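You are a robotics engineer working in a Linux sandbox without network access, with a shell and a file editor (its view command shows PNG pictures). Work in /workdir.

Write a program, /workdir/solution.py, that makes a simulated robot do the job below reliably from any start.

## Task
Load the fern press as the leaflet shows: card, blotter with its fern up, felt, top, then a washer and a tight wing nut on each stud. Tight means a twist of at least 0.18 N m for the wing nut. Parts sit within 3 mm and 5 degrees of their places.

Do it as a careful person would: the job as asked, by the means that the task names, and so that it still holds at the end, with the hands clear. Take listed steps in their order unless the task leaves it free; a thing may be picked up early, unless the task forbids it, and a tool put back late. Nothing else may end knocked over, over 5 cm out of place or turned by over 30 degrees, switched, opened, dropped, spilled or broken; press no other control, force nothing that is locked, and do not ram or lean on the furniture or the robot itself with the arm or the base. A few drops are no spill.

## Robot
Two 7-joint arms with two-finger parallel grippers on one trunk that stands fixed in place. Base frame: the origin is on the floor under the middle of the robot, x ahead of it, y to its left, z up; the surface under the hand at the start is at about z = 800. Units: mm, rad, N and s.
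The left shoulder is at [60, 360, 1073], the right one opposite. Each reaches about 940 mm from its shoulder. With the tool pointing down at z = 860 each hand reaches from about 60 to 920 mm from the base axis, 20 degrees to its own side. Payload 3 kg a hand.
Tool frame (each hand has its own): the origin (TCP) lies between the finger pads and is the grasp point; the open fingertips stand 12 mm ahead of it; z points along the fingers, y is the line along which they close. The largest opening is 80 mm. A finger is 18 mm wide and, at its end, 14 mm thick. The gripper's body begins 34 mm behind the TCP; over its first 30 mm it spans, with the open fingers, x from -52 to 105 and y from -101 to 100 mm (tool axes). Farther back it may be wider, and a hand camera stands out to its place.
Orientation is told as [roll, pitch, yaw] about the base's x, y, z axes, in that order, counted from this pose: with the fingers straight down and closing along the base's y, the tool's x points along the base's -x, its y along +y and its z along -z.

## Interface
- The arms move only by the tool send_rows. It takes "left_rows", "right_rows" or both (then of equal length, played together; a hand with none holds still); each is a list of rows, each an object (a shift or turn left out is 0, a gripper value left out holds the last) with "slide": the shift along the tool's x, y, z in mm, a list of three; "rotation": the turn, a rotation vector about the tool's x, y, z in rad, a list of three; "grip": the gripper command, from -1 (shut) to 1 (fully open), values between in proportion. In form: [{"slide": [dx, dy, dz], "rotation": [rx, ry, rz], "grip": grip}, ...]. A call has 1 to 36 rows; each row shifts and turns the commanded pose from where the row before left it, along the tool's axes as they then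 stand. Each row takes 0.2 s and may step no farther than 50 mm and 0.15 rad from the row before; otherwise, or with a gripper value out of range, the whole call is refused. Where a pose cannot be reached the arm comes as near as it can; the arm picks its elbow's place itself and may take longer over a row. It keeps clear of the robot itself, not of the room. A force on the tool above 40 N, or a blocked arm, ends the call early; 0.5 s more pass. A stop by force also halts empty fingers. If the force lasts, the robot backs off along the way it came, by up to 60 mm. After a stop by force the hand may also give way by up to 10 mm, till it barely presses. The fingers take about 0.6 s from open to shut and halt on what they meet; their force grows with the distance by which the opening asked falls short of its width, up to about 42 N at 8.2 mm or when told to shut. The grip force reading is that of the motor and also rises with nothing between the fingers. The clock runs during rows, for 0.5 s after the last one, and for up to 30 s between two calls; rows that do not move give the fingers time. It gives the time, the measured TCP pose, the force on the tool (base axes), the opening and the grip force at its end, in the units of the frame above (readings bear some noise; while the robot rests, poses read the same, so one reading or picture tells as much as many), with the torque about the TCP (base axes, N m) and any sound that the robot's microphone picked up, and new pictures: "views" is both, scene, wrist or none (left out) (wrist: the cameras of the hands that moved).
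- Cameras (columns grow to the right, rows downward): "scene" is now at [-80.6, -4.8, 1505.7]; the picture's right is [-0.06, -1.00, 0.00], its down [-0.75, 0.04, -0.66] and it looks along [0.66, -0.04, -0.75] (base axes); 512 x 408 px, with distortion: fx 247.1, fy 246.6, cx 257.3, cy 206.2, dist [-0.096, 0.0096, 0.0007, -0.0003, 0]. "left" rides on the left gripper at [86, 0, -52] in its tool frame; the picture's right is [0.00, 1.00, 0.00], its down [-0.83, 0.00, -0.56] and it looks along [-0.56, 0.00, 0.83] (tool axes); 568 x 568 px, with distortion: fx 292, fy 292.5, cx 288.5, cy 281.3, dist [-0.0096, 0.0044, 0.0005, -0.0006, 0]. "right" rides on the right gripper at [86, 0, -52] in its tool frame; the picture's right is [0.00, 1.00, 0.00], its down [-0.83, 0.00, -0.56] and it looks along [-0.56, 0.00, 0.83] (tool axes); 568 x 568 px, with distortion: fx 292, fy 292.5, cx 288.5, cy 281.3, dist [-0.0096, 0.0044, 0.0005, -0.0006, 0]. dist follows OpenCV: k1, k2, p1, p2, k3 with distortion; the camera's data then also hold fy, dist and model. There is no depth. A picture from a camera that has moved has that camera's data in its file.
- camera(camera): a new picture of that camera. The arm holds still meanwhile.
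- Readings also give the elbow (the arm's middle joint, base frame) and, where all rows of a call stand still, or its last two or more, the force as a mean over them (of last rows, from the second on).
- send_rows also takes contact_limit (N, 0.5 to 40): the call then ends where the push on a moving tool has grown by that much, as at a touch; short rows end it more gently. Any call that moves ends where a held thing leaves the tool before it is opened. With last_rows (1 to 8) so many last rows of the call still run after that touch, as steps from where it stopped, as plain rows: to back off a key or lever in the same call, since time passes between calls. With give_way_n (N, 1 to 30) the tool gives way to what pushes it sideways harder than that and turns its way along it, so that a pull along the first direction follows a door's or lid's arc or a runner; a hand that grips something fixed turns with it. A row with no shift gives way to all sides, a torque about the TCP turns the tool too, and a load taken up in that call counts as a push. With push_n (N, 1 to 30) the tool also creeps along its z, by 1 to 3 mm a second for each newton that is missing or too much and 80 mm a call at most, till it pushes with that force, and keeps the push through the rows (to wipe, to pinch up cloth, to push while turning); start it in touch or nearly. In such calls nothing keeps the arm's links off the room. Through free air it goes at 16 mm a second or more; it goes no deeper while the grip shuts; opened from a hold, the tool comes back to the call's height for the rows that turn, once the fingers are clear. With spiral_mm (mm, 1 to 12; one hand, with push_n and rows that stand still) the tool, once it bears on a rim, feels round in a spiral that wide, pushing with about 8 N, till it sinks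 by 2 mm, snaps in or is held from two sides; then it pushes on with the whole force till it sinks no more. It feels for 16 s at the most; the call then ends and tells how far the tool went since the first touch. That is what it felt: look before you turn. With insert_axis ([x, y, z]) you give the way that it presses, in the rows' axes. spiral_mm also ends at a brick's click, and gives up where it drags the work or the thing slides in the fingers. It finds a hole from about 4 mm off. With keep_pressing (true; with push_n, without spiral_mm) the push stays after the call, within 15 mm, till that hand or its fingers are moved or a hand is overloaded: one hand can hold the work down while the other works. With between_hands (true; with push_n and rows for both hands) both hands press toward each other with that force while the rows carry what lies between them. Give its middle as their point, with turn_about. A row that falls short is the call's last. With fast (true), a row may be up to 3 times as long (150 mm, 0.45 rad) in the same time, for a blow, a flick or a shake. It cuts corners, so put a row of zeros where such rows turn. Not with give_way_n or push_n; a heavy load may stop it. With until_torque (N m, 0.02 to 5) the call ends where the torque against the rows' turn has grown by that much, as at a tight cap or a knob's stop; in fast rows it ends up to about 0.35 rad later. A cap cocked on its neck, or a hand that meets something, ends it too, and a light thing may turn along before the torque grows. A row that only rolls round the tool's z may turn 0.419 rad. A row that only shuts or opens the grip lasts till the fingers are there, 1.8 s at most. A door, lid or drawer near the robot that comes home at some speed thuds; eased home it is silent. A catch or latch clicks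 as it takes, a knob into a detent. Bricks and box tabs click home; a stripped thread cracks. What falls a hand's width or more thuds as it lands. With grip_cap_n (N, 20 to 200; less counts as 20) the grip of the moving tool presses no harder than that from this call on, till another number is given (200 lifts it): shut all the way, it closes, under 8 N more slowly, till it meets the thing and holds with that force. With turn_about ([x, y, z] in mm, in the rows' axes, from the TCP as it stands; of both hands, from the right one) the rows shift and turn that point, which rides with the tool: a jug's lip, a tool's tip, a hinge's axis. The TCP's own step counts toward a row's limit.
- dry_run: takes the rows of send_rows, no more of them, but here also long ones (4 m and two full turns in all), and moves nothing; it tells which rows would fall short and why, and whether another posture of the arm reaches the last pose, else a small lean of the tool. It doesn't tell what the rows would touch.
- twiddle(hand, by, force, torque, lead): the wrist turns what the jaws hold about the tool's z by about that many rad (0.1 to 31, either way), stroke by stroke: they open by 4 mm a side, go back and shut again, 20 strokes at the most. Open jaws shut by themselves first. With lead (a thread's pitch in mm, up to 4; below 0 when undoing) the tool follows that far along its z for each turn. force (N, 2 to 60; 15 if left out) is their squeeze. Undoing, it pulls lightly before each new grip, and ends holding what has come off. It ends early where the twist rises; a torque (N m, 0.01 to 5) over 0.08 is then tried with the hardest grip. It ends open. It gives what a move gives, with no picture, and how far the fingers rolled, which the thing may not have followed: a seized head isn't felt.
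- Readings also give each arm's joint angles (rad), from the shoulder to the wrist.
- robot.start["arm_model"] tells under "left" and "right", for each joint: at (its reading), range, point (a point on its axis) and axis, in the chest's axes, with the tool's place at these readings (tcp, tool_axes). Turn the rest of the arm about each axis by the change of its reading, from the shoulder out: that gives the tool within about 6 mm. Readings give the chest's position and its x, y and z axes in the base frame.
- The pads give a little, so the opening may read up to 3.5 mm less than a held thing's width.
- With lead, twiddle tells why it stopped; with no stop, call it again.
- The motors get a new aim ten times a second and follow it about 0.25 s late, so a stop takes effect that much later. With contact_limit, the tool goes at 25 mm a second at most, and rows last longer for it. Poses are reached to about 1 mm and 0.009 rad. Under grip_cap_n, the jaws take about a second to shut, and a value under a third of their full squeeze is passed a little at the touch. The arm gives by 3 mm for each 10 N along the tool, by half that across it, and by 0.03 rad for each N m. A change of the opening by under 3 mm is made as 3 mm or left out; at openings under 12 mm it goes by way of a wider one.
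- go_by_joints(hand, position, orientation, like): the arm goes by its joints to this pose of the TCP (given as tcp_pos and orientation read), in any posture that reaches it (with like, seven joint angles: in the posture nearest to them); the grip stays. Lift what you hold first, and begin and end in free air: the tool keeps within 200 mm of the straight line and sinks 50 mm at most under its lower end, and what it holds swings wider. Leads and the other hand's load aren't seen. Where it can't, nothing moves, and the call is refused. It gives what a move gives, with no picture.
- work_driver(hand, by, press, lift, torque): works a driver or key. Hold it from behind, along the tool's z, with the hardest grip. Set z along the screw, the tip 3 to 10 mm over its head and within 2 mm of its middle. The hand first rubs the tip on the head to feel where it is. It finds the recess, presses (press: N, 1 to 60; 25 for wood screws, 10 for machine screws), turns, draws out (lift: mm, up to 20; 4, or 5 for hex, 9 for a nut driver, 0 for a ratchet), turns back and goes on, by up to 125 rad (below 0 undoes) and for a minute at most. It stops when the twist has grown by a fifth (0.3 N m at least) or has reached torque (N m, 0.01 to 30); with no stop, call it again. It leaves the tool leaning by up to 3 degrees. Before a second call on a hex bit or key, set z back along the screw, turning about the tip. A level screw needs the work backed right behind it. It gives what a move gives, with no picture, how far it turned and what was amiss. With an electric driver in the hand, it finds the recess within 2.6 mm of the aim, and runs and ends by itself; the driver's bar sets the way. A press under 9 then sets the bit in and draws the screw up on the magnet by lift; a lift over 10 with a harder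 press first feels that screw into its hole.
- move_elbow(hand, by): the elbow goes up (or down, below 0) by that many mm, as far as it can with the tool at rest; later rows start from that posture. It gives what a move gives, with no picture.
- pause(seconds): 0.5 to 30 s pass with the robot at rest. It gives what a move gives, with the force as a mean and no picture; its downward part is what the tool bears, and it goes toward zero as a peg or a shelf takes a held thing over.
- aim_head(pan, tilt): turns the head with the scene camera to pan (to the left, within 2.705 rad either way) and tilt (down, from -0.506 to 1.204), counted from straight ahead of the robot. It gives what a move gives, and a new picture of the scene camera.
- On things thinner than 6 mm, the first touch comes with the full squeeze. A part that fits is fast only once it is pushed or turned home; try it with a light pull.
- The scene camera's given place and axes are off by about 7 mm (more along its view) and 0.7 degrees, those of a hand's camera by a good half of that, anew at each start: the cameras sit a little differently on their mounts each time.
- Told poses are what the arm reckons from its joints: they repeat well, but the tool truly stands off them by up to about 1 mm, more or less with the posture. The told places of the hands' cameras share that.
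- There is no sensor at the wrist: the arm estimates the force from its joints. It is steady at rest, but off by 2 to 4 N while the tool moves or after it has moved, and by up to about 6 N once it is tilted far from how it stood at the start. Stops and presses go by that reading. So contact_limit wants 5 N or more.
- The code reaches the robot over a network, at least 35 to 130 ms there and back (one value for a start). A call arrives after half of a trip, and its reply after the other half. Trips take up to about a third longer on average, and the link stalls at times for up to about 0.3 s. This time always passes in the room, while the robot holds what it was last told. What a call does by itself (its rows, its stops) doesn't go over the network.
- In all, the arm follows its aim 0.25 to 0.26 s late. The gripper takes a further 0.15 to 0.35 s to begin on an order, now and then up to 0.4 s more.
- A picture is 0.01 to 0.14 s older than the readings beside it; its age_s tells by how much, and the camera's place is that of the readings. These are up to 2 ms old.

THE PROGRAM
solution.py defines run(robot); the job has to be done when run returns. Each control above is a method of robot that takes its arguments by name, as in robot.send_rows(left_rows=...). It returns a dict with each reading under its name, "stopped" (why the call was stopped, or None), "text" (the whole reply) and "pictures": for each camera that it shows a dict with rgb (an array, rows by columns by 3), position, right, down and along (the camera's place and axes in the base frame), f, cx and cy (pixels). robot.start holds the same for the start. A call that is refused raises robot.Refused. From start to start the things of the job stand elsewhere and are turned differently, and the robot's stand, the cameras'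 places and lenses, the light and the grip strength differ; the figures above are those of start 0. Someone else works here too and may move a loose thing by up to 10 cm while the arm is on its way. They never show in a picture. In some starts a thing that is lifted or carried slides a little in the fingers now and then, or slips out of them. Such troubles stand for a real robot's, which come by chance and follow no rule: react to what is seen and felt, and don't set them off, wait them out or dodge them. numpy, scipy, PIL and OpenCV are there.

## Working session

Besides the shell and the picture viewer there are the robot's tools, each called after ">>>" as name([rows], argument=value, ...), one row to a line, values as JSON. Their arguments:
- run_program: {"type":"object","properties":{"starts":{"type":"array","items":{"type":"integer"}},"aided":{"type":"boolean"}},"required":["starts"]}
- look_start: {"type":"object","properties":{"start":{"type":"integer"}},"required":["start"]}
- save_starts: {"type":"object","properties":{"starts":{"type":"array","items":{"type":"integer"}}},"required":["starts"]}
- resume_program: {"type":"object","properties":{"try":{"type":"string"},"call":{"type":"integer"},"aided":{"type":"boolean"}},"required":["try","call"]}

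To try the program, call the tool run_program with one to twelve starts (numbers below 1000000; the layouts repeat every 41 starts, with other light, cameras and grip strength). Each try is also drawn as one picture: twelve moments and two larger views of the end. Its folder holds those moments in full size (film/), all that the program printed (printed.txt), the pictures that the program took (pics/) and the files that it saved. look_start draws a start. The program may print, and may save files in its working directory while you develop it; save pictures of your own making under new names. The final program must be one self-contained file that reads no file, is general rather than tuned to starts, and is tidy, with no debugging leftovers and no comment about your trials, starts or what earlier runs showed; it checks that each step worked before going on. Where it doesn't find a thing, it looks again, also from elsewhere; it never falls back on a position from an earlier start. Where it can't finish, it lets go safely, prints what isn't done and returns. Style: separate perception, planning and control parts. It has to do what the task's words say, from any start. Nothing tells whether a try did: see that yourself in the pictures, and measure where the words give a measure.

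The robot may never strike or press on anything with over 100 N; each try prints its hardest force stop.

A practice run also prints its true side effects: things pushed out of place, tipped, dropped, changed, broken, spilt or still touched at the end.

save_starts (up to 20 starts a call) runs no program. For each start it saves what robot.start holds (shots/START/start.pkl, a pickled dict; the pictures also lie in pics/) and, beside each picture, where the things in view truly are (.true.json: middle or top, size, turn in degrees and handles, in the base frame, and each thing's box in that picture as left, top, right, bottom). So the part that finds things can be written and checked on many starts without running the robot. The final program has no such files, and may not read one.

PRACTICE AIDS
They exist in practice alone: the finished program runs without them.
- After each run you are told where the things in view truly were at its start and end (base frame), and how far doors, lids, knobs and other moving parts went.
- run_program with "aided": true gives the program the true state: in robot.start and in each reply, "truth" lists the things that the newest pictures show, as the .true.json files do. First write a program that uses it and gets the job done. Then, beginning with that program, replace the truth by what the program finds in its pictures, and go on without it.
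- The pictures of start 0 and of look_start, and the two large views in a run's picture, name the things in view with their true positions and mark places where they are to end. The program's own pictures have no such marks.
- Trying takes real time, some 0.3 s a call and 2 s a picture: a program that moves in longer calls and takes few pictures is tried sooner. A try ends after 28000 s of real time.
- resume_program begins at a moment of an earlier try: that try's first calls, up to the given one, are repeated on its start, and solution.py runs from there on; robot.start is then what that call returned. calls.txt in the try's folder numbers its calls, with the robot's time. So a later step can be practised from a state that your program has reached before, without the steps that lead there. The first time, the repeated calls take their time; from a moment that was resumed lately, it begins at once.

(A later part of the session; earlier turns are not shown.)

```bash
cd /workdir && cat src/g_job.py
```

```text
# =============================================================================
# The job
# =============================================================================

GOOD_MATCH = 0.55
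# Places to look at on each half of the board, and how far the camera is turned outward (degrees).
SWEEPS = (((60, 190, 90), (-95, 230, 0), (-95, 70, 0)),
          ((150, 120, 90), (100, 330, 90), (-80, 330, 90), (-90, 100, 90)))
HEAD_POSTURES = ((0.0, 0.85), (0.4, 0.85), (-0.4, 0.85))
# In the tool frame; a held part's place is least certain toward and away from the camera.
FEELING_OFFSETS = ((0, 0), (0.9, 0), (-0.9, 0), (1.8, 0), (-1.8, 0), (0, 0.9), (0, -0.9), (2.8, 0), (-2.8, 0))
SHEET_STATIONS = ((30, -140), (-70, -230), (110, -290), (0, 60), (20, -420))      # in the board's frame
SETBACKS_IN_A_ROW, TIME_LIMIT = 7, 4500.0


def sure(body, what, least=GOOD_MATCH):
    if body is None or body.match < least:
        raise Setback(f"the {what} is not where it was looked for")
    return body.pose


class Job:
    def __init__(self, robot):
        self.link = Link(robot)
        self.hands = {name: Hand(self.link, name) for name in SIDES}
        self.place = Workplace(Pose())
        self.surveyed = self.swept = self.straight = False

    def open_stages(self):
        """What is still to be done, in order, each with the step that gets on with it."""
        place = self.place
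        stages = [("find the press", self.survey, self.surveyed),
                  *[(f"lay the {name}", self.load_sheet, name in place.stack) for name in SHEETS],
                  ("put the top on", self.load_top, "top" in place.stack),
                  ("find the nuts", self.find_nuts, self.swept),
                  ("put all washers on", self.load_washer, place.washer_on == STUD_NUMBERS),
                  ("put all nuts on", self.load_nut, set(place.nut_on) == STUD_NUMBERS),
                  ("tighten all nuts", self.tighten_side, place.tight == STUD_NUMBERS),
                  ("leave the press where it stood", self.straighten_press, self.straight)]
        return {what: step for what, step, done in stages if not done}

    def run(self):
        in_a_row = 0
        while self.open_stages() and in_a_row < SETBACKS_IN_A_ROW and self.link.readings["clock"] < TIME_LIMIT:
            what, step = next(iter(self.open_stages().items()))
            try:
                if in_a_row:
                    self.recover()
                step()
                in_a_row = 0
            except Setback as setback:
                print(f"Setback while trying to {what}: {setback}")
                in_a_row += 1

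    def recover(self):
        """Frees the hands of all but a sheet, which would not stand again, and finds the press."""
        for hand in self.lowest_first():
            if len(self.place.stack) >= len(SHEETS):
                hand.let_go()
        if self.surveyed:
            with contextlib.suppress(Setback):
                self.find_base(self.take(next(hand for hand in self.lowest_first() if not hand.held)))

    def finish(self):
        for hand in self.lowest_first():
            for step in (hand.let_go, hand.park):
                with contextlib.suppress(Setback):
                    step()
        left = ", ".join(self.open_stages())
        print(f"Not done: {left}." if left else "The press is loaded and its nuts are tight.")

    # ---- choosing a hand

    def other(self, hand):
        return self.hands["right" if hand.name == "left" else "left"]

    def lowest_first(self):
        return sorted(self.hands.values(), key=lambda hand: hand.aim.p[2])

    def hand_for(self, point):
        """The hand on that side, unless the point is too near its shoulder."""
        hand = self.hands[self.place.side_of(point)]
        tool = Pose(point + UP * 40, tool_axes(self.place.outward(hand.side)))
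        return hand if hand.model.room(tool) > 0.11 else self.other(hand)

    def take(self, hand):
        """Gives one hand the table to itself."""
        self.other(hand).park()
        hand.get_ready()
        return hand

    # ---- finding things

    def find_mat(self):
        for pan, tilt in HEAD_POSTURES:
            picture = self.link.call("aim_head", pan=pan, tilt=tilt)["pictures"]["scene"]
            board = find_board(View(picture, Camera()))
            if board:
                return board
        raise Setback("the board is not in view")

    def survey(self):
        for hand in self.hands.values():
            hand.park()
        self.place = place = Workplace(self.find_mat())
        views = []
        for hand in self.hands.values():
            own = []
            for x, y, distance, yaw in ((-25, 120, 390, 0), (0, 100, 275, -75), (-15, 20, 262, 70), (-25, 0, 200, 0)):
                target = place.base((x, y * hand.side, BASE_THICKNESS))
                axes = tool_axes(place.board.yaw + hand.side * yaw * DEG)
                hand.move(look_pose(target, distance, axes), rest=1, opening=80)
                own.append(hand.view())
            base = calibrate(own, place.base)
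            if hand.name == "left":
                hand.park()
            place.base = sure(base, "press base", 0)
            views += own
        board = place.base.at(*-np.array(BASE_PLACE))
        mat = locate(views, MAT, board, 10, 1 * DEG, LOOSE_SLACK)
        top = locate(views, TOP, mat.pose.at(*TOP_PLACE), 15, 2 * DEG, LOOSE_SLACK)
        washers = [locate(views[3:] + views[:3], WASHER, mat.pose.at(*at), 8, 0, (6, 6, 4, 0, 0, 0))
                   for at in RAIL_PLACES]
        refine_calibration(views, [base] + [body for body in [mat, top] + washers if body.match > GOOD_MATCH])
        place.base = place.home = sure(base, "press base")
        place.top = top.pose
        place.board = mat.pose.at_height(base.pose.p[2])
        place.washers = [washer.pose for washer in washers]
        place.racked = {name: slot_pose(place.board, slot) for name, slot in zip(SHEETS, SLOTS)}
        for hand in self.hands.values():
            hand.place = place
            balance_colours([view for view in views if view.camera is hand.camera], place.board)
        self.name_sheets()
        self.surveyed = True

    def name_sheets(self):
        """From the bluest to the brownest they are felt, blotter and card."""
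        hand, warmth = self.take(self.hands["right"]), {}
        for sheet in list(self.place.racked.values())[::-1]:
            warmth[sheet] = warmth_of(self.view_racked(hand, sheet), sheet.at(0, 0, 3))
        self.place.racked = dict(zip(BLUE_TO_BROWN, sorted(warmth, key=warmth.get)))

    def track_base(self, views, radius=8.0):
        place = self.place
        shape = press_shape(place.stack_height, "top" in place.stack)
        body = locate(views, shape, place.base, radius, radius / 150, (6, 6, 0.5, 0, 0, 0.08))
        place.base = sure(body, "press base", 0.45 if radius < 20 else 0.6).at_height(place.board.p[2])

    def find_base(self, hand):
        """Looks where the press was, and all around if it is not there."""
        try:
            self.track_base([hand.look(self.place.deck((-10, 0, 0)), 200)])
        except Setback:
            wide = hand.look(self.place.deck((-10, 0, 0)), 340)
            wide.screens = []
            self.track_base([wide], 115)
            self.track_base([hand.look(self.place.deck((-10, 0, 0)), 200)])

    def sweep(self, spots_in):
        """Yields spots worth a close look: where a load left the hand, then those in wide views."""
        place, parted = self.place, self.lowest_first()[0].parted
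        if parted:
            yield vec(*parted.p[:2], place.floor_height(parted.p) + 3)
        for stations in SWEEPS:
            for hand in self.lowest_first():
                self.take(hand)
                views = [hand.look(place.board((x, y * hand.side, 0)), 260, -hand.side * yaw * DEG)
                         for x, y, yaw in stations]
                for view, area in itertools.product(views, place.search_areas()):
                    yield from (spot for spot in spots_in(view, area)
                                if place.side_of(spot) == hand.name and self.hand_for(spot).can_inspect(spot))

    # ---- sheets

    def view_racked(self, hand, sheet):
        hand.travel(sheet_grasp(sheet.at(85, 0, 42), False), rest=1, opening=80)
        return hand.view()

    def load_sheet(self):
        hand, name = self.take(self.hands["right"]), list(SHEETS)[len(self.place.stack)]
        if name in self.place.racked:
            self.pick_sheet(hand, name)
        elif not hand.held:
            self.retrieve_sheet(hand, name)
        if hand.held:
            self.lay_sheet(hand, name)
        self.square_sheet(name)

    def pick_sheet(self, hand, name):
        view = self.view_racked(hand, self.place.racked[name])
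        view.screens = []
        sheet = sure(find_racked_sheet([view], name, self.place.racked.pop(name)), name, 0.4)
        flip = name == "blotter" and shows_fern(view, sheet)
        hand.travel(sheet_grasp(sheet, flip).shifted(UP * 60), rest=1, opening=36)
        close = hand.view()
        close.screens = []
        sheet = sure(find_racked_sheet([view, close], name, sheet), name, 0.4)
        grasp = sheet_grasp(sheet, flip)
        hand.move(grasp.shifted(UP * 40), grasp, step=15)
        self.shut_on_sheet(hand, name, sheet.p)
        upright = grasp.shifted((sheet((-SHEET_HALF, 0, 0)) - grasp.p) * (1, 1, 0))
        hand.move(upright.shifted(UP * 5), upright.shifted(UP * 30), step=10)

    def shut_on_sheet(self, hand, name, middle):
        if abs(hand.grip(0, 200) - SHEETS[name] + 1) > 2:
            hand.grip(36)
            raise Setback(f"the fingers missed the {name}")
        hand.held = Pose(hand.pose.local(middle) * (1, 0, 1), SHEET_IN_HAND.R)
        hand.source = Grasp(hand.aim, SHEETS[name], 18)

    def find_strayed_sheet(self, hand, name):
        """A sheet that is neither in its slot nor flat in the press, and the plainest view of it."""
        place = self.place
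        for station in SHEET_STATIONS:
            over, views = place.board.at(*station, 2 * SHEET_HALF + 80), []
            for least in (0.45, 0.62):
                views = hand.circle(over.p) + views
                for other, expected in place.racked.items():
                    place.racked[other] = find_racked_sheet(views, other, expected).pose
                for view in views:
                    view.screens = place.screens() + place.sheets()
                body = fit_strayed_sheet(views, name, place.may_be_strayed_sheet)
                print(f"[{len(LOG)-1}] strayed {body.match:.2f} {place.board.local(body.pose.p)} tilt {body.pose.tilt/DEG:.0f}")  # DEV
                if body is None or body.match < least:
                    break
                over = body.pose.at_height(over.p[2] - 40)
            else:
                sheet = body.pose @ Pose(R=turn(EX * np.pi * (body.pose.R[2, 2] < 0)))
                return sheet, max(views, key=lambda view: abs(unit(sheet.local(view.pose.p))[2]))
        raise Setback(f"the {name} is missing")

    def retrieve_sheet(self, hand, name):
        """Takes up a sheet that has fallen, unless it has come to lie in the press."""
        place = self.place
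        with contextlib.suppress(Setback):
            if self.inspect_laid_sheet(hand, name).tilt < DEG:
                return
        sheet, view = self.find_strayed_sheet(hand, name)
        flips = (False, True)
        if name == "blotter":
            flips = (shows_fern(view, sheet) != (sheet.local(view.pose.p)[2] > 0),)
        scoop = plan_scoop(place, sheet, SHEETS[name], flips, hand.model)
        if scoop is None:
            raise Setback(f"no finger gets under the {name}")
        opening, poses, middle = scoop
        print("scoop", opening, flips, "tool in sheet", sheet.local(poses[1].p), f"slope {np.arcsin(-poses[1].R[2,2])/DEG:.0f}")  # DEV
        hand.scoop(opening, poses)
        self.shut_on_sheet(hand, name, middle)
        hand.move(hand.aim.at(0, 0, -25).shifted(UP * 15), step=8)
        hand.move(hand.aim.at_height(place.board.p[2] + 4 * SHEET_HALF + 25))

    def watch_sheet(self, hand, name, radius, spin):
        """Finds how the sheet sits in the hand, and where the base is, by the other hand's camera."""
        view = self.other(hand).view()
        body = locate([view], SHEET_SHAPES[name], hand.pose @ hand.held, radius, spin,
                      (8, 8, 0.7, 0.005, 0.02, 0.1))
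        hand.held = hand.pose.inverse() @ sure(body, f"held {name}", 0.45)
        view.screens.append(Box(body.pose, (-70, 70), (-70, 70), (-3, 3)))
        self.track_base([view])

    def lay_sheet(self, hand, name):
        place, thickness = self.place, SHEETS[name]
        far_edge = SHEET_HALF - 2.5 - 0.55 * thickness

        def goal(lift):
            return (sloped_sheet(place.deck, thickness, LAY_SLOPE, far_edge) @ hand.held.inverse()).shifted(UP * lift)

        hand.move(*sheet_way(place, hand.aim), goal(90), goal(55), step=35)
        self.other(hand).look(place.base((0, 0, 30)), 280, -np.pi / 2, 10 * DEG)
        self.watch_sheet(hand, name, 29, 30 * DEG)
        hand.move(goal(8), step=12, rest=1)
        self.watch_sheet(hand, name, 14, 5 * DEG)
        hand.move(goal(0.5), step=4)
        for opening in (30, 55):
            hand.grip(opening)
            hand.move(hand.aim.at(0, -12, 0), step=6)
        hand.grip(80)
        hand.move(*lowering_poses(place.deck, hand.aim, 80, far_edge))
        hand.move(hand.aim.shifted(-place.base.R[:, 0] * 34), step=4)
        hand.move(hand.aim.shifted(place.base.R @ (-10, -20, 90)))

    def inspect_laid_sheet(self, hand, name):
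        view = hand.look(self.place.deck((-10, 0, 0)), 190)
        self.track_base([view])
        if name_by_colour(view, self.place.deck) != name:
            raise Setback(f"the {name} is not in the press")
        return sure(find_laid_sheet(view, name, self.place.deck), f"laid {name}")

    def square_sheet(self, name):
        """Checks that the sheet lies flat between the studs, and nudges it to the middle.

        Laying it drags those under it toward the robot, so one nudge is for the whole stack.
        """
        hand, place = self.take(self.hands["right"]), self.place
        stack_even, nudged = not place.stack, []
        for nudges_left in range(5, -1, -1):
            sheet = self.inspect_laid_sheet(hand, name)
            off, hanging = place.base.local(sheet((0, 0, -20))) * (1, 1, 0), sheet.tilt > DEG
            if hanging or stack_even:
                edge = np.sign(off) * (np.abs(off) == np.abs(off).max())
                height = place.stack_height + max(1, 2 * SHEET_HALF * np.sin(sheet.tilt) - 15)
            else:
                edge, height = -EX, BASE_THICKNESS + 1
            stroke = nudge_stroke(place, edge, height, 0.7 * sum(edge @ old > 0 for old in nudged[-2:]))
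            if (stack_even and not hanging and np.abs(off).max() < 1.4) or not nudges_left or not stroke:
< truncated lines 308-337 >
...HICKNESS)), 200, yaw) for yaw in (0, -np.pi / 2)[:1 + strayed]]
            body = locate(views, TOP, expected, 15, 4 * DEG, FREE_SLACK if strayed else LOOSE_SLACK)
            if body.match > GOOD_MATCH:
                break
        return sure(body, "top")

    def lay_top(self, hand):
        place = self.place
        for aside, lift, radius in ((25, 22, 10), (22, 6, 4)):
            goal = place.base.at(aside, 0, STUD_HEIGHT + lift) @ hand.held.inverse()
            hand.move(hand.aim.at_height(goal.p[2]), goal, step=25, rest=1)
            view = hand.view()
            poses = [hand.pose @ hand.held.at(0, 0, -slid) for slid in np.arange(0, 16, 2.5)]
            top = sure(fit([view], TOP, poses, (4, 1, 6, 0.003, 0.05, 0.005))[0], "held top", 0.45)
            hand.held = hand.pose.inverse() @ top
            view.screens.append(Box(top, (-75, 75), (-75, 75), (0, TOP_THICKNESS)))
            self.track_base([view], radius)
        seat = place.deck @ hand.held.inverse()
        hand.settle(place.base.at(0, 0, STUD_HEIGHT + 4) @ hand.held.inverse())
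        hand.probe(hand.aim.at_height(seat.p[2] - 5), step=2)
        if hand.pose.p[2] > seat.p[2] + 3:
            raise Setback("the top did not go over the studs")
        hand.grip(45)

    # ---- small parts

    def slide_press(self, goal):
        """By the handle of its top."""
        hand, place = self.take(self.hands["left"]), self.place
        for _ in range(4):
            self.find_base(hand)
            if flat_distance(place.base.p, goal.p) < 2.5 and abs(wrap(place.base.yaw - goal.yaw)) < 3 * DEG:
                return
            hand.pick(handle_grasp(place.deck.at(0, 0, -TOP_THICKNESS)), place.base, tolerance=3)
            tool, hand.held = goal.at_height(place.base.p[2]) @ hand.held.inverse(), None
            hand.move(tool, step=4)
            hand.grip(45)
            place.base = goal
        raise Setback("the press does not slide to its place")

    def make_room(self, part):
        goal = press_aside(self.place, part)
        if goal is None:
            self.place.failed_grasps.clear()
            raise Setback("there is no room to take the part")
        self.slide_press(goal)

    def free_stud(self, hand, taken):
        """The first one round the front of the press from the far corner on the hand's side."""
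        return min(STUD_NUMBERS - set(taken), key=lambda number: hand.side * bearing(STUDS[number]) % (2 * np.pi))

    def pinpoint_stud(self, hand, number):
        """The stud's tip as this hand reckons it, and the last view of it."""
        place = self.place
        stud = place.stud(number)
        views = hand.circle(stud((0, 0, STUD_HEIGHT + 30)), place.outward(hand.side) + np.pi / 2)
        return sure(fit_stud(views, place.stack_height + 5, stud), "stud")((0, 0, STUD_HEIGHT)), views[0]

    def check_held(self, hand, view, shape, rim_height):
        """Allows for a part that has slid in the fingers, and puts back one that has tipped."""
        play = max(TIP + rim_height - hand.held.p[2] - 1, 0)
        body = find_held(view, shape, hand.held, play)
        shift = (view.tool.local(body.pose.p) - hand.held.p) * (1, 0, 1)
        print(f"[{len(LOG)-1}] held {body.match:.2f} tilt {body.pose.tilt/DEG:.0f}", hand.held.p, shift)  # DEV
        if body.match > GOOD_MATCH and body.pose.tilt > 18 * DEG:
            hand.let_go()
            raise Setback("the part tipped in the fingers")
        if body.match > GOOD_MATCH:
            hand.held = hand.held.shifted(likely_slide(hand.held, shift, play))

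    def lower_onto_stud(self, hand, tip, depth):
        """Feels for the stud with the hole of the held part."""
        axes, hole = tool_axes(swing_and_yaw(hand.aim.R)[1]), hand.held.p
        for offset in FEELING_OFFSETS:
            hand.settle(Pose(tip + UP * 2.5 - axes @ hole, axes).at(*offset, 0))
            hand.probe(hand.aim.shifted(-UP * (2.5 + depth)), step=1.3)
            print("on stud", (hand.pose(hole) - tip) @ axes)  # DEV
            if not hand.held:
                raise Setback("the part left the fingers")
            if hand.pose(hole)[2] < tip[2] - 6:
                return
            hand.move(hand.aim.shifted(UP * 4))
        raise Setback("the hole did not go over the stud")

    # ---- washers

    def load_washer(self):
        place = self.place
        if len(place.washers) + len(place.washer_on) < len(STUDS):
            self.find_washer()
            return
        hand = self.pick_washer()
        number = self.free_stud(hand, place.washer_on)
        tip, view = self.pinpoint_stud(hand, number)
        self.check_held(hand, view, WASHER, WASHER_THICKNESS)
        self.lower_onto_stud(hand, tip, 9)
        hand.grip(30)
        hand.move(hand.aim.shifted(UP * 35), step=15, rest=1, opening=50)
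        seat = Pose(tip).at_height(place.deck.p[2])
        sure(locate([hand.view()], WASHER, seat, 1.5, 0, (1, 1, 1, 0, 0, 0)), "washer on its stud", 0.45)
        place.washer_on.add(number)

    def find_washer(self):
        place = self.place
        seen = [pose.p for pose in place.washers + list(map(place.stud, place.washer_on))]
        seen += [nut((x, 0, z)) for nut in place.nuts for x, z in ((0, 4), (-8, 12), (8, 12))]
        for spot in self.sweep(washer_spots):
            if all(flat_distance(spot, old) > 12 for old in seen):
                seen.append(spot)
                if self.inspect_washer(spot):
                    return
        raise Setback("a washer is missing")

    def inspect_washer(self, spot):
        """Looks closely for a washer near a spot and notes it; returns its pose or None."""
        place = self.place
        body = fit_washer(self.take(self.hand_for(spot)).close_views(spot), spot)
        print(f"[{len(LOG)-1}] washer {body.match:.2f}", place.board.local(body.pose.p), f"tilt {body.pose.tilt/DEG:.0f}")  # DEV
        place.washers = [pose for pose in place.washers if flat_distance(pose.p, spot) > 9]
        if body.match < 0.65 or any(flat_distance(body.pose.p, old.p) < 5 for old in place.washers):
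            return None
        number = place.stud_under(body.pose.p)
        if number is None:
            place.washers.append(body.pose)
        else:
            place.washer_on.add(number)
        return body.pose

    def pick_washer(self):
        """Takes the outermost washer on the side that is served next, once it lies flat and free."""
        place = self.place
        side = np.sign(STUDS[min(STUD_NUMBERS - place.washer_on)][1])
        spot = max(place.washers, key=lambda pose: side * place.board.local(pose.p)[1]).p
        for _ in range(5):
            hand, washer = self.hand_for(spot), self.inspect_washer(spot)
            if washer not in place.washers:
                raise Setback("the washer is not where it was looked for")
            grasp = washer_grasp(place, washer, hand.model)
            if grasp is None:
                self.free_washer(hand, washer)
                continue
            hand.pick(grasp, washer)
            place.washers.remove(washer)
            hand.move(hand.aim.shifted(UP * 12), step=6)
            if washer.tilt < 8 * DEG and abs(hand.held.p[0]) < 5:
                hand.held = Pose(hand.held.p * (1, 0, 1), TOOL_DOWN)
                return hand
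            pose = lay_down_pose(place, hand.held(WASHER.points), 0, grasp.opening, hand.model, hand.side) or grasp.pose
            spot = pose(hand.held.p)
            hand.set_down(pose, grasp.opening)
        raise Setback("the washer can't be taken")

    def free_washer(self, hand, washer):
        nut = next((nut for nut in self.place.nuts if flat_distance(nut.p, washer.p) < 50), None)
        if nut and not press_aside(self.place, washer):
            self.inspect_nut(self.turn_nut(hand, nut, may_stand=False))
        else:
            self.make_room(washer)

    # ---- nuts

    def load_nut(self):
        place = self.place
        if len(place.nuts) + len(place.nut_on) < len(STUDS):
            if not self.find_nuts():
                raise Setback("a nut is missing")
            return
        hand = self.pick_nut()
        number = self.free_stud(hand, place.nut_on)
        tip, view = self.pinpoint_stud(hand, number)
        self.check_held(hand, view, NUT, BOSS_HEIGHT)
        self.lower_onto_stud(hand, tip, 10)
        nut, outward = hand.pose @ hand.held, place.outward(hand.side)
        hand.held, place.nut_on[number] = None, nut
        hand.play([Pose(hand.aim.p, tool_axes(outward + np.pi / 2))])
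        nut, _ = hand.screw_stroke(nut, outward - np.pi / 2, 0.4)
        hand.regrip(nut)
        place.nut_on[number], _ = hand.screw_stroke(nut, outward, 0.4)
        hand.grip(WING_CLEARANCE)

    def find_nuts(self):
        """Looks around till all nuts are known; tells whether they are."""
        place, self.swept = self.place, True
        seen = [pose(NUT_MIDDLE) for pose in place.nuts + list(place.nut_on.values())]
        for spot in self.sweep(brass_spots):
            if all(flat_distance(spot, old) > 20 for old in seen):
                nut = self.inspect_nut(spot)
                seen += [spot, nut(NUT_MIDDLE)] if nut else [spot]
            if len(place.nuts) + len(place.nut_on) >= len(STUDS):
                return True
        return False

    def inspect_nut(self, spot):
        """Looks closely for a nut near a spot and notes it; returns its pose or None."""
        place = self.place
        body = fit_nut(self.take(self.hand_for(spot)).close_views(spot), spot)
        print(f"[{len(LOG)-1}] nut {body.match:.2f}", place.board.local(body.pose.p), f"tilt {body.pose.tilt/DEG:.0f} roll {np.arcsin(body.pose.R[2,0])/DEG:.0f}")  # DEV
        gone = [spot, body.pose(NUT_MIDDLE)]
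        place.nuts = [pose for pose in place.nuts if min(flat_distance(pose(NUT_MIDDLE), p) for p in gone) > 9]
        if body.match < GOOD_MATCH:
            return None
        number = place.stud_under(body.pose.p)
        if number is None or body.pose.tilt > 15 * DEG:
            place.nuts.append(body.pose)
        else:
            place.nut_on[number] = body.pose
        return body.pose

    def pick_nut(self):
        """Takes a nut upright by its boss, after turning it over as often as that needs."""
        place = self.place
        nuts = sorted(place.nuts, key=lambda pose: flat_distance(pose.p, place.base.p))
        spot = next((nut for nut in nuts if nut_grasp(place, nut, self.hand_for(nut.p).model)), nuts[0])(NUT_MIDDLE)
        for _ in range(6):
            hand, nut = self.hand_for(spot), self.inspect_nut(spot)
            if nut not in place.nuts:
                raise Setback("the nut is not where it was looked for")
            grasp = boss_grasp(place, nut, hand.model) if nut.tilt < 10 * DEG else None
            if grasp:
                hand.pick(grasp, nut)
                hand.held = Pose(hand.held.p * (1, 0, 1), TOOL_DOWN)
                place.nuts.remove(nut)
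                return hand
            spot = self.turn_nut(hand, nut)
        raise Setback("the nut does not stand up")

    def turn_nut(self, hand, nut, may_stand=True):
        """Stands a nut on the press top if that can be done, else brings it where there is room.

        Returns where its middle should then be.
        """
        place = self.place
        grasp = nut_grasp(place, nut, hand.model)
        if grasp is None:
            self.make_room(nut)
            return nut(NUT_MIDDLE)
        hand.pick(grasp, nut, force=20, tolerance=np.inf)
        place.nuts.remove(nut)
        hand.move(hand.aim.at(0, 0, -25), step=10, rest=1)
        view = hand.view()
        body = fit([view], NUT, [view.tool @ hand.held], (2, 2, 2, 0.3, 0.2, 0.3), True)[0]
        print(f"[{len(LOG)-1}] nut in hand {body.match:.2f} op {hand.opening}/{grasp.width:.1f} lean {standing_lean(hand.held)/DEG:.0f} -> {standing_lean(view.tool.inverse() @ body.pose)/DEG:.0f}")  # DEV
        if body.match > GOOD_MATCH:
            hand.held = view.tool.inverse() @ body.pose
        opening = hand.opening + 8
        means = opening, hand.model, hand.side
        pose = ((may_stand and stand_up_pose(place, hand.held, *means))
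                or lay_down_pose(place, hand.held(NUT.points), lying_lean(hand.held), *means) or grasp.pose)
        spot = (pose @ hand.held)(NUT_MIDDLE)
        hand.set_down(pose, opening)
        return spot

    # ---- tightening

    def tighten_side(self):
        """One hand bears on the top's edge, since the press would spin before a nut is tight."""
        place = self.place
        loose = STUD_NUMBERS - place.tight
        hand = self.hands[place.side_of(place.stud(max(loose)).p)]
        holder = self.take(self.other(hand))
        self.find_base(holder)
        holder.touch(holding_pose(place, holder.side))
        for number in loose:
            if STUDS[number][1] * hand.side > 0:
                holder.bear_down(HOLDING_FORCE)
                print("hold", holder.pose.p - holding_pose(place, holder.side).p, holder.force)  # DEV
                self.tighten(hand, number)
                print("hold", holder.pose.p - holding_pose(place, holder.side).p, holder.force)  # DEV
                place.tight.add(number)
        hand.park()

    def inspect_mounted_nut(self, hand, number):
        place = self.place
        spot = place.stud(number).at_height(place.nut_seat + 3)(NUT_MIDDLE)
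        body = fit_nut(hand.close_views(spot), spot)
        print(f"[{len(LOG)-1}] mounted {body.match:.2f}", body.pose.p - place.stud(number).at_height(place.nut_seat).p, f"tilt {body.pose.tilt/DEG:.0f} yaw {body.pose.yaw/DEG%180:.0f}")  # DEV
        if body.match < GOOD_MATCH or body.pose.tilt > 15 * DEG or place.stud_under(body.pose.p) != number:
            del place.nut_on[number]
            raise Setback("a nut is not on its stud")
        return Pose.level(body.pose.p, body.pose.yaw)

    def tighten(self, hand, number):
        """Runs a nut down till it locks on its washer, and again from a fresh grip."""
        place, outward = self.place, self.place.outward(hand.side)
        nut = self.inspect_mounted_nut(hand, number)
        hand.grip(WING_CLEARANCE)
        hand.travel(stroke_grasp(nut, outward).shifted(UP * 5))
        locked = False
        for _ in range(28):
            before = nut
            hand.regrip(nut)
            step = 0.06 if locked else 0.15 if nut.p[2] < place.nut_seat + 0.5 else 0.4
            nut, locked = hand.screw_stroke(nut, outward - np.pi / 2, step)
            if locked and abs(wrap(nut.yaw - before.yaw, np.pi)) < 15 * DEG and step < 0.1:
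                break
        hand.grip(WING_CLEARANCE)
        if not locked or nut.p[2] > place.nut_seat + 1.5:
            raise Setback("the nut does not get tight on its washer")

    def straighten_press(self):
        self.slide_press(self.place.home)
        self.straight = True


def run(robot):
    job = Job(robot)
    try:
        job.run()
    finally:
        job.finish()
```

```bash
cd /workdir && cat src/e_plan.py
```

```text
class Workplace:
    """Where the things were last seen."""

    def __init__(self, board):
        self.board, self.base = board, board.at(*BASE_PLACE)
        self.home = self.base           # where the press stood at first
        self.racked = {}                # name: pose of each sheet still in its slot
        self.stack = []                 # what lies in the press
        self.top = None                 # while it lies loose
        self.washers, self.nuts = [], []        # those lying loose
        self.washer_on, self.tight = set(), set()       # numbers of studs
        self.failed_grasps = []         # poses of the tool
        self.nut_on = {}                # number of a stud: pose of its nut

    @property
    def stack_height(self):
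        return BASE_THICKNESS + sum(SHEETS.get(name, TOP_THICKNESS) for name in self.stack)

    @property
    def deck(self):
        """The middle of the uppermost face in the press."""
        return self.base.at(0, 0, self.stack_height)

    @property
    def nut_seat(self):
        return self.deck.p[2] + WASHER_THICKNESS

    def stud(self, number):
        return self.base.at(*STUDS[number], 0)

    def stud_under(self, point):
        """The number of the stud that a part at this point is on, or None."""
        return next((number for number in STUD_NUMBERS if flat_distance(point, self.stud(number).p) < 6), None)

    def failures(self, tool):
        """How often a grasp like this one has failed."""
        return sum(np.linalg.norm(tool.p - old.p) < 8 and np.linalg.norm(turn_vector(tool.R.T @ old.R)) < 0.2
                   for old in self.failed_grasps)

    def side_of(self, point):
        return "left" if self.base.local(point)[1] > 0 else "right"

    def outward(self, side):
        """The yaw at which a hand's camera points away from the other hand."""
        return self.base.yaw - side * np.pi / 2

    def floors(self):
        """What a part may lie on."""
        board, under = self.board, -MAT_THICKNESS
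        boxes = [Box(board, (-210, 600), (-900, 900), (under - 60, under)),
                 Box(board, (-150, 150), (-310, 310), (under - 9, 0)),
                 Box(board.at(RAIL_PLACES[0][0], 0, 0), (-4, 4), (-95, 95), (-9, RAIL_HEIGHT)),
                 Box(self.base, (-75, 75), (-75, 75), (-9, self.stack_height))]
        boxes += [Box(board.at(*slot), (-12, 12), (-35, 35), (-9, 20)) for slot in SLOTS]
        boxes += [Box(board.at(*TOP_PLACE), (-60, 60), (y - 5, y + 5), (-20, 0)) for y in (-35, 35)]
        top = self.deck.at(0, 0, -TOP_THICKNESS) if "top" in self.stack else self.top
        if top is not None:
            boxes += [Box(top, (-75, 75), (-75, 75), (0, TOP_THICKNESS)),
                      Box(top, (-50, 50), (-11, 11), (0, TOP_THICKNESS + HANDLE_HEIGHT))]
        return boxes

    def sheets(self):
        return [Box(pose, (-x, x), (-y, y), (-3, 3))
                for pose in self.racked.values() for x, y in ((70, 43), (43, 70), (52, 61), (61, 52))]

    def may_be_strayed_sheet(self, pose):
        return (Box(self.board, (-220, 330), (-560, 350), (-25, 150)).distance(pose.p) < 0
                and all(np.linalg.norm(pose.p - known.p) > 9 for known in (self.deck, *self.racked.values())))

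    def screens(self):
        """What blocks the sight, a little smaller than it is so that its own edges show."""
        outline = ((73.5, 73.5),) if "top" in self.stack else ((66, 44), (44, 66))
        return self.backdrop() + [Box(self.base, (-x, x), (-y, y), (0, self.stack_height - 2)) for x, y in outline]

    def backdrop(self):
        """The leaflet leans back from just behind the mat's left half; other things stand farther off."""
        leaflet = self.board.at(158, 0, -MAT_THICKNESS) @ Pose(R=turn(EY * 30 * DEG))
        return [Box(leaflet, (0, 300), (-30, 700), (0, 320)), Box(self.board, (340, 700), (-700, 700), (0, 300))]

    def obstacles(self, besides=None):
        """What a hand must not touch."""
        boxes = self.floors() + self.sheets() + self.backdrop()
        boxes += [Box(self.stud(number), (-3, 3), (-3, 3), (0, STUD_HEIGHT)) for number in STUD_NUMBERS]
        boxes += [Box(pose, (-9, 9), (-9, 9), (0, 2)) for pose in self.washers if pose is not besides]
        for pose in self.nuts + list(self.nut_on.values()):
            if pose is not besides:
                boxes += [Box(pose, (-7, 7), (-7, 7), (0, 9)), Box(pose, (-17, 17), (-2, 2), (5, 19))]
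        return boxes

    def search_areas(self):
        """Where loose parts may lie: on and around the mat, and on the press."""
        return [Box(self.board, (-215, 260), (-420, 420), (0, 0)), Box(self.deck, (-75, 75), (-75, 75), (0, 0))]

    def over(self, spot):
        """Where the TCP stands to look closely at a spot."""
        return vec(*spot[:2], max(spot[2] + 55, self.base.p[2] + 97))

    def floor_height(self, point):
        return max([box.pose.p[2] + box.half[2] for box in self.floors()
                    if np.all(np.abs(box.pose.local(point)[:2]) < box.half[:2])], default=0.0)

    def hover(self, points):
        """How far a resting part seems to float, which is the error of its measured height."""
        return UP * np.clip(min(box.distance(points).min() for box in self.floors()), -3, 3)

    def open_space(self, points):
        """How far points at one height are from everything that rises above them."""
        return np.min([box.distance(points) for box in self.obstacles()
                       if box.edge_points(1000)[:, 2].max() > points[0, 2]], 0)

    def free_spots(self, side):
        """Places on the front of the mat; first those with room around them, and on that side."""
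        places = np.array([(x, sign * y, 1) for x in (-105, -85) for y in range(150, 270, 15) for sign in (-1, 1)])
        merit = np.minimum(self.open_space(self.board(places)), 65) + 10 * side * np.sign(places[:, 1])
        return self.board(places[np.argsort(-merit, kind="stable")] - UP)


@functools.lru_cache
def hand_boxes(opening):
    """The hand in the tool frame: the fingertips as they are, the rest with 3 mm to spare."""
    tool, boxes = Pose(), []
    for side in (-1, 1):
        for half, y, z in ((9, (0, 14.5), (-7, TIP)), (12, (4, 23), (-15, -7)), (13, (8, 29.5), (-35, -15))):
            boxes.append(Box(tool, (-half, half), side * (opening / 2 + np.array(y)), z))
    return boxes + [Box(tool, (-28, 28), (-104, 104), (-47, -32)), Box(tool, (-34, 34), (-104, 104), (-115, -47)),
                    Box(tool, (-55, -28), (-20, 20), (-85, -45)), Box(tool, (28, 113), (-28, 28), (-95, -43)),
                    Box(tool, (-50, 50), (-50, 50), (-260, -112))]


@functools.lru_cache
def hand_points(opening):
    return np.vstack([box.edge_points(np.clip(0.3 * box.half.min(), 2.5, 8)) for box in hand_boxes(opening)])


def clearance(tool, opening, obstacles):
    """The least gap between the hand and the obstacles, counted up to 20 mm."""
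    hand, points, gap = hand_boxes(opening), tool(hand_points(opening)), 20.0
    for obstacle in obstacles:
        nearest = obstacle.distance(points).min()
        gap = min(gap, nearest)
        if nearest < 40 and obstacle.half.max() < 100:
            edges = tool.local(obstacle.edge_points(4))
            gap = min(gap, *(box.distance(edges).min() for box in hand))
        if gap < -2:
            break
    return gap


def look_pose(target, distance, axes):
    """The tool's pose that centres the target in its camera."""
    return Pose(target - axes @ (LENS + distance * SIGHT), axes)


def viewpoint(place, model, target, distance, yaw, lean):
    """Looks at the target from that side, or from the nearest side that the arm reaches."""
    yaws = place.board.yaw + yaw + vec(0, 45, -45, 90, -90, 135, -135, 180) * DEG
    poses = [look_pose(target, distance, tool_axes(yaw, lean, yaw + np.pi)) for yaw in yaws]
    return max(poses, key=lambda pose: min(model.room(pose), clearance(pose, 80, place.backdrop()) / 50, 0.12))


def viewpoints(place, model, point, side):
    """Three poses at a point, a quarter turn apart, moved off the leaflet or a shoulder where need be."""
    for shift in (0, -20, 20, -40, 40, -60, 60, -80):
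        poses = [Pose(point + shift * place.board.R[:, 0], tool_axes(place.outward(side) + quarter * np.pi / 2))
                 for quarter in (-1, 0, 1)]
        if clearance(poses[1], 80, place.backdrop()) > 12 and min(map(model.room, poses)) > 0.07:
            return poses
    return None


def travel_height(place, begin, goal, load):
    """The TCP height at which the hand, and a load hanging so far below the TCP, pass over all."""
    highest = place.base.p[2] + STUD_HEIGHT + 12
    line = np.linspace(begin.p, goal.p, 12)
    if any(flat_distance(point, sheet.p) < 200 for sheet in place.racked.values() for point in line):
        highest = place.board.p[2] + 2 * SHEET_HALF
    lean = max(np.arccos(np.clip(-pose.R[2, 2], -1, 1)) for pose in (begin, goal))
    return highest + 15 + max(load, TIP, 110 * np.sin(lean) - 35 * np.cos(lean))


SHEET_GRIP, PAD_LENGTH = 30.0, 19.0                 # both from the fingertips
SHEET_IN_HAND = Pose((0, 0, TIP + SHEET_HALF - SHEET_GRIP), np.c_[UP, -EX, -EY])
LAY_SLOPE, RELEASE_SLOPE = 33 * DEG, 47 * DEG       # the flattest at which the hand clears the mat


def sheet_grasp(sheet, flip):
    """Takes an upright sheet by its top edge; without flip, its z face will be laid up."""
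    upright = Pose(sheet((SHEET_HALF - SHEET_GRIP + TIP, 0, 0)), tool_axes(bearing(sheet.R[:, 2]) + np.pi / 2))
    return upright.turned(UP * np.pi * flip)


def sheet_way(place, tool):
    """Carries a hanging sheet edgewise out of the rack, and low over the studs to the press."""
    raised = tool.at_height(max(tool.p[2], place.base.p[2] + STUD_HEIGHT + 2 * SHEET_HALF + 8))
    x, _, z = place.base.local(raised.p)
    # Leaning sideways first keeps the wrist away from its straight posture.
    leaning = tool_axes(place.base.yaw + np.pi / 2, 30 * DEG, 115 * DEG)
    return [raised, Pose(place.base((x, -20, z)), tool.R), Pose(place.base((-10, 0, z)), leaning)]


def sloped_sheet(deck, thickness, slope, far_edge):
    """A sheet whose far lower edge lies on the deck while its near edge is raised."""
    return deck @ Pose(EX * far_edge, turn(EY * slope)) @ Pose((-SHEET_HALF, 0, thickness / 2))


def lowering_poses(deck, tool, opening, far_edge):
    """With the jaws open, the lower finger lets the sheet's near edge down to the deck."""
    heel = vec(0, opening / 2, TIP - PAD_LENGTH)            # of the pad; it bears the sheet
    begin = deck.local(tool(heel))
    height = 2.5 + 14.5 * np.cos(RELEASE_SLOPE) + PAD_LENGTH * np.sin(RELEASE_SLOPE)
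    length = np.hypot(far_edge - begin[0], begin[2])
    poses = []
    for share in np.linspace(0, 1, 9)[1:]:
        z = begin[2] + share * (height - begin[2])
        x = far_edge + min(1, 1.5 * share) * (SHEET_HALF - far_edge) - np.sqrt(length ** 2 - z ** 2)
        axes = turn(deck.R[:, 1] * share * (RELEASE_SLOPE - LAY_SLOPE)) @ tool.R
        poses.append(Pose(deck((x, begin[1], z)) - axes @ heel, axes))
    return poses


def scoop_pose(sheet, thickness, opening, pitch, depth, aside):
    """The tool, pitched more steeply than a sheet, with the sheet's near edge so deep on its lower pad."""
    edge = sheet.at(-SHEET_HALF, aside, -thickness / 2)
    return (edge @ Pose(R=turn(EY * pitch) @ SHEET_IN_HAND.R.T)).at(0, -opening / 2, depth - TIP)


def scoops(sheet, thickness):
    """Ways to get the jaws round an edge of a fallen sheet (its z face up), the easiest first.

    Each is an opening, the tool's poses from beside the edge on, and where the sheet's middle ends.
    """
    sides = sorted((sheet @ Pose.level((0, 0, 0), quarter * np.pi / 2) for quarter in range(4)),
                   key=lambda side: side.R[2, 0])
    asides = (0, 15, -15, 28, -28, 38, -38)
    for depth, aside, side in itertools.product((SHEET_GRIP, PAD_LENGTH, 12), asides, sides):
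        tool = scoop_pose(side, thickness, thickness, 0, depth, aside)
        yield 18, [tool.at(0, 0, -depth - 8), tool], side.p
    last_pitch = np.arcsin((40 - thickness / 2) / (2 * SHEET_HALF))     # shutting the jaws does the rest
    choices = itertools.product(np.arange(20, 66, 5) * DEG, (16, 10, 6, 3), asides, sides)
    for pitch, depth, aside, side in sorted(choices, key=lambda c: c[0] / DEG - 1.5 * c[1] + 0.4 * abs(c[2])):
        if abs(side.R[2, 1]) > 0.5 or pitch - np.arcsin(side.R[2, 0]) > 68 * DEG:
            continue
        poses, hinge = [], side((SHEET_HALF, 0, -thickness / 2))
        for share in np.linspace(0, 1, 5):
            raised = side.turned(side.R[:, 1] * 0.7 * share * (pitch - last_pitch), hinge).at(3 * share, 0, 0)
            poses.append(scoop_pose(raised, thickness, 80, pitch + share * (last_pitch - pitch),
                                    depth + share ** 2 * (16 - depth), aside))
        beside = poses[0].shifted(-side.R[:, 0] * (depth * np.cos(pitch) + 5))
        yield 80, [beside] + poses, raised.turned(side.R[:, 1] * last_pitch, hinge).p


def plan_scoop(place, sheet, thickness, flips, model):
    """The first scoop that is clear of all, else that only brushes something; a flip lays the z face down."""
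    obstacles = sorted(place.obstacles(), key=lambda box: box.distance(sheet.p))
    for gap, (opening, poses, middle), flip in itertools.product((0.6, -2), scoops(sheet, thickness), flips):
        poses = [pose @ Pose.level((0, 0, 0), np.pi * flip) for pose in poses]
        way = poses + [poses[0].shifted(UP * lift) for lift in (15, 35, 60, 100)]
        if not place.failures(poses[1]) and all(clearance(pose, opening, obstacles) > gap for pose in way):
            if min(map(model.room, way)) > 0.1:
                return opening, poses, middle
    return None


NUDGE_OPENING = 36.0


def nudge_stroke(place, edge, height, beyond):
    """Where the fingers' sides begin and end to push in sheets at an edge of the press, or None.

    The tips pass at a height over the base's underside, and go so far beyond the sheets' place.
    """
    outward = place.base.R @ edge
    end = place.base((0, 0, height + TIP)) + outward * (SHEET_HALF + 9.2)
    for yaw in sorted((bearing(outward), bearing(-outward)), key=abs):
        stroke = [Pose(end + outward * back, tool_axes(yaw)) for back in (16, -beyond)]
        if clearance(stroke[0], NUDGE_OPENING, place.obstacles()) > 0.5:
            return stroke
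    return None


class Grasp:
    """A tool pose, the opening to come with and the width that the fingers should then meet."""

    def __init__(self, pose, width, opening, on_floor=False):
        self.pose, self.width, self.opening, self.on_floor = pose, width, opening, on_floor


def washer_grasp(place, washer, model):
    """Across the rim: past its underside where there is room, else with the tips on the floor."""
    obstacles, error = place.obstacles(washer), place.hover(washer(WASHER.points))
    obstacles.sort(key=lambda box: box.distance(washer.p))
    width, middle = 2 * WASHER_RADIUS, washer.p - error
    for aside, depth in itertools.product((0, -4, 4, -7, 7), (5.0, 2.5, 0.0)):
        choices = []
        for yaw in place.board.yaw + np.arange(0, 360, 5) * DEG:
            tool = Pose(middle + UP * (TIP - depth), tool_axes(yaw)).at(aside, 0, 0)
            if abs(tool.R[:, 1] @ washer.R[:, 2]) > 0.1 or place.failures(tool) > 1:
                continue
            raised = tool.shifted(UP * (0 if depth else 3))
            gap = min(clearance(raised, opening, obstacles) for opening in (width + 6, width - 2.5))
            if gap > 1 and (depth or all(abs(place.floor_height(tool((0, y, 0))) - middle[2]) < 0.5
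                                         for y in (-18, -11, 11, 18))):
                square = abs(np.cos(yaw - place.board.yaw)) * (not depth)
                choices.append((min(gap, 2.5) + min(model.room(tool), 0.2) * 10 + square, tool))
        if choices:
            tool = max(choices, key=lambda choice: choice[0])[1]
            return Grasp(tool.shifted(error), width, width + 6, on_floor=not depth)
    return None


# Pairs of opposite points on a nut: the wing tips, across the boss, along the bore.
NUT_PINCHES = np.array([((17, 0, 12.5), (-17, 0, 12.5)), ((0, 7, 6), (0, -7, 6)), ((0, 0, 0), (0, 0, 14))])


def pinch_poses(first, second):
    """Tool poses that close on two points, each with a cost for being shallow, leaning or off centre."""
    line = second - first
    slope = np.arcsin(unit(line)[2])
    slopes = np.unique(np.sign(slope) * np.maximum(abs(slope) - vec(23, 12) * DEG, 0))
    for reach, lean, aside, rise, side in itertools.product(
            (5.5, 3.5, 2, 1.2), (0, 15, -15, 30, -30, 42, -42), (0, -5, 5),
            sorted(slopes[np.abs(slopes) < 0.7], key=abs), (1, -1)):
        across = side * (heading(bearing(line)) * np.cos(rise) + UP * np.sin(rise))
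        along = turn(across * lean * DEG) @ unit(across * across[2] - UP)
        tips = (first + second) / 2 + along * (abs(line @ along) / 2 + reach)
        tool = Pose(tips, np.c_[np.cross(across, along), across, along]).at(aside, 0, -TIP)
        yield tool, 3 / reach + abs(lean) / 15 + abs(aside) / 2


def standing_lean(held):
    """The lean away from the camera that would bring a held nut upright."""
    return np.arctan2(held.R[0, 2], -held.R[2, 2])


def rough_pinches(nut):
    """Level pairs of points on either side of a nut, whichever way it lies."""
    middle, points = nut(NUT_MIDDLE), nut(NUT.points)
    for angle in np.arange(0, 180, 15) * DEG:
        extent = (points - middle) @ heading(angle)
        yield middle + np.outer((extent.min(), extent.max()), heading(angle))


def nut_grasp(place, nut, model):
    """The best way to take a nut that is not ready on its boss, or None."""
    obstacles, error = place.obstacles(nut), place.hover(nut(NUT.points))
    obstacles.sort(key=lambda box: box.distance(nut.p))
    choices = []
    for rank, pair in enumerate([*nut(NUT_PINCHES), *rough_pinches(nut)]):
        width = np.linalg.norm(pair[1] - pair[0])
        for tool, cost in pinch_poses(*pair):
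            wings_to_camera = tool.R[:, 0] @ nut.R[:, 2] > -0.2
            cost += 4 * min(rank, 3) + 3 * (not wings_to_camera)
            choices.append((cost, Grasp(tool, width, width + (6 if width > 18 else 12))))
    for _, grasp in sorted(choices, key=lambda choice: choice[0]):
        tool = grasp.pose.shifted(-error)
        if all(clearance(pose, opening, obstacles) > 0.3 for pose, opening in
               ((tool, grasp.opening), (tool, grasp.width - 1), (tool.at(0, 0, -20), grasp.opening))):
            if min(model.room(tool), model.room(tool.shifted(UP * 120))) > 0.07 and not place.failures(tool):
                return grasp
    return None


BOSS_GRIP = TIP + 1.5           # height of the TCP over the underside of an upright nut


def boss_grasp(place, nut, model):
    """From above and across the wings, or None."""
    tools = [Pose(nut.p + UP * BOSS_GRIP, tool_axes(nut.yaw + half)) for half in (0, np.pi)]
    tools.sort(key=lambda tool: abs(model.roll_offset(tool)))
    error = place.hover(nut.p[None])
    for tool in tools:
        if clearance(tool.shifted(-error), 22, place.obstacles(nut)) > 0.5 and place.failures(tool) < 2:
            return Grasp(tool, 2 * BOSS_RADIUS, 22)
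    return None


def set_down_pose(points, axes, spot):
    """The tool's pose at which a load (points in the tool frame) or the fingertips just touch down."""
    lowest = (np.vstack([points, (-9, 0, TIP), (9, 0, TIP)]) @ axes[2]).min()
    return Pose(spot - (*axes[:2] @ points.mean(0), lowest), axes)


def stand_up_pose(place, held, opening, model, side):
    """On the press top near an edge, since there the hand can lie almost level; or None."""
    lean = min(standing_lean(held), 82 * DEG)
    if lean < -10 * DEG or held.R[:, 2] @ vec(np.sin(lean), 0, -np.cos(lean)) < np.cos(26 * DEG):
        return None
    for edge, inset, less in itertools.product((side, -side), (50, 58), (0, 6 * DEG)):
        outward = place.base.yaw + edge * np.pi / 2
        tool = set_down_pose(held(NUT.points), tool_axes(outward, lean - less, outward),
                             place.deck((0, edge * inset, 0)))
        if clearance(tool.shifted(UP), opening, place.obstacles()) > 0 and model.room(tool) > 0.1:
            return tool
    return None


def lying_lean(held):
    """The lean at which a held nut that is let go comes to lie flat."""
    if abs(held.R[1, 2]) > 0.7 or held.R[0, 2] < -0.2:
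        return 0.0
    return np.clip(standing_lean(held) % (2 * np.pi) - np.pi / 2, 0, 40 * DEG)


def lay_down_pose(place, points, lean, opening, model, side):
    """On a free spot of the mat, or None."""
    for spot, yaw in itertools.product(place.free_spots(side), place.board.yaw + side * vec(45, 0, -45, -90) * DEG):
        tool = set_down_pose(points, tool_axes(yaw, lean, yaw), spot)
        if model.room(tool) > 0.15 and clearance(tool.shifted(UP * 3), opening, place.obstacles()) > 1:
            return tool
    return None


def press_aside(place, part):
    """Where to slide the press so that there is room to take a part beside it, or None."""
    def gap(base, pose):
        return Box(base, (-75, 75), (-75, 75), (-20, 60)).distance(pose.p)

    beside = [pose for pose in place.washers + place.nuts if gap(place.base, pose) > 0]
    goals = [goal for goal in (place.home.at(*shift, 0) for shift in ((0, 0), (0, -45), (0, 45), (-40, 0), (28, 0)))
             if all(gap(goal, pose) > min(gap(place.base, pose) - 2, 15) for pose in beside)]
    goal = max(goals, key=lambda goal: gap(goal, part), default=place.base)
    return goal if part in beside and gap(place.base, part) < min(70, gap(goal, part) - 15) else None


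def holding_pose(place, side):
    """Shut fingertips on one edge of the top, the hand leaning well away from the other studs."""
    outward = place.base.yaw + side * np.pi / 2
    axes = tool_axes(outward, 65 * DEG, outward)
    return Pose(place.deck((0, side * 62, 8.2)) - axes[:, 2] * TIP, axes)


def stroke_grasp(nut, outward):
    """On a mounted nut's boss, at the yaw that leaves a long clockwise stroke with the camera outside."""
    middle = outward + 30 * DEG
    return Pose(nut.p + UP * BOSS_GRIP, tool_axes(middle + wrap(nut.yaw - middle, np.pi)))


TOP_IN_HAND = Pose((0, 0, TIP + 1.5 + TOP_THICKNESS), TOOL_DOWN)


def handle_grasp(top):
    return Grasp(top @ TOP_IN_HAND.inverse(), 2 * HANDLE_HALF[1], 45)
```

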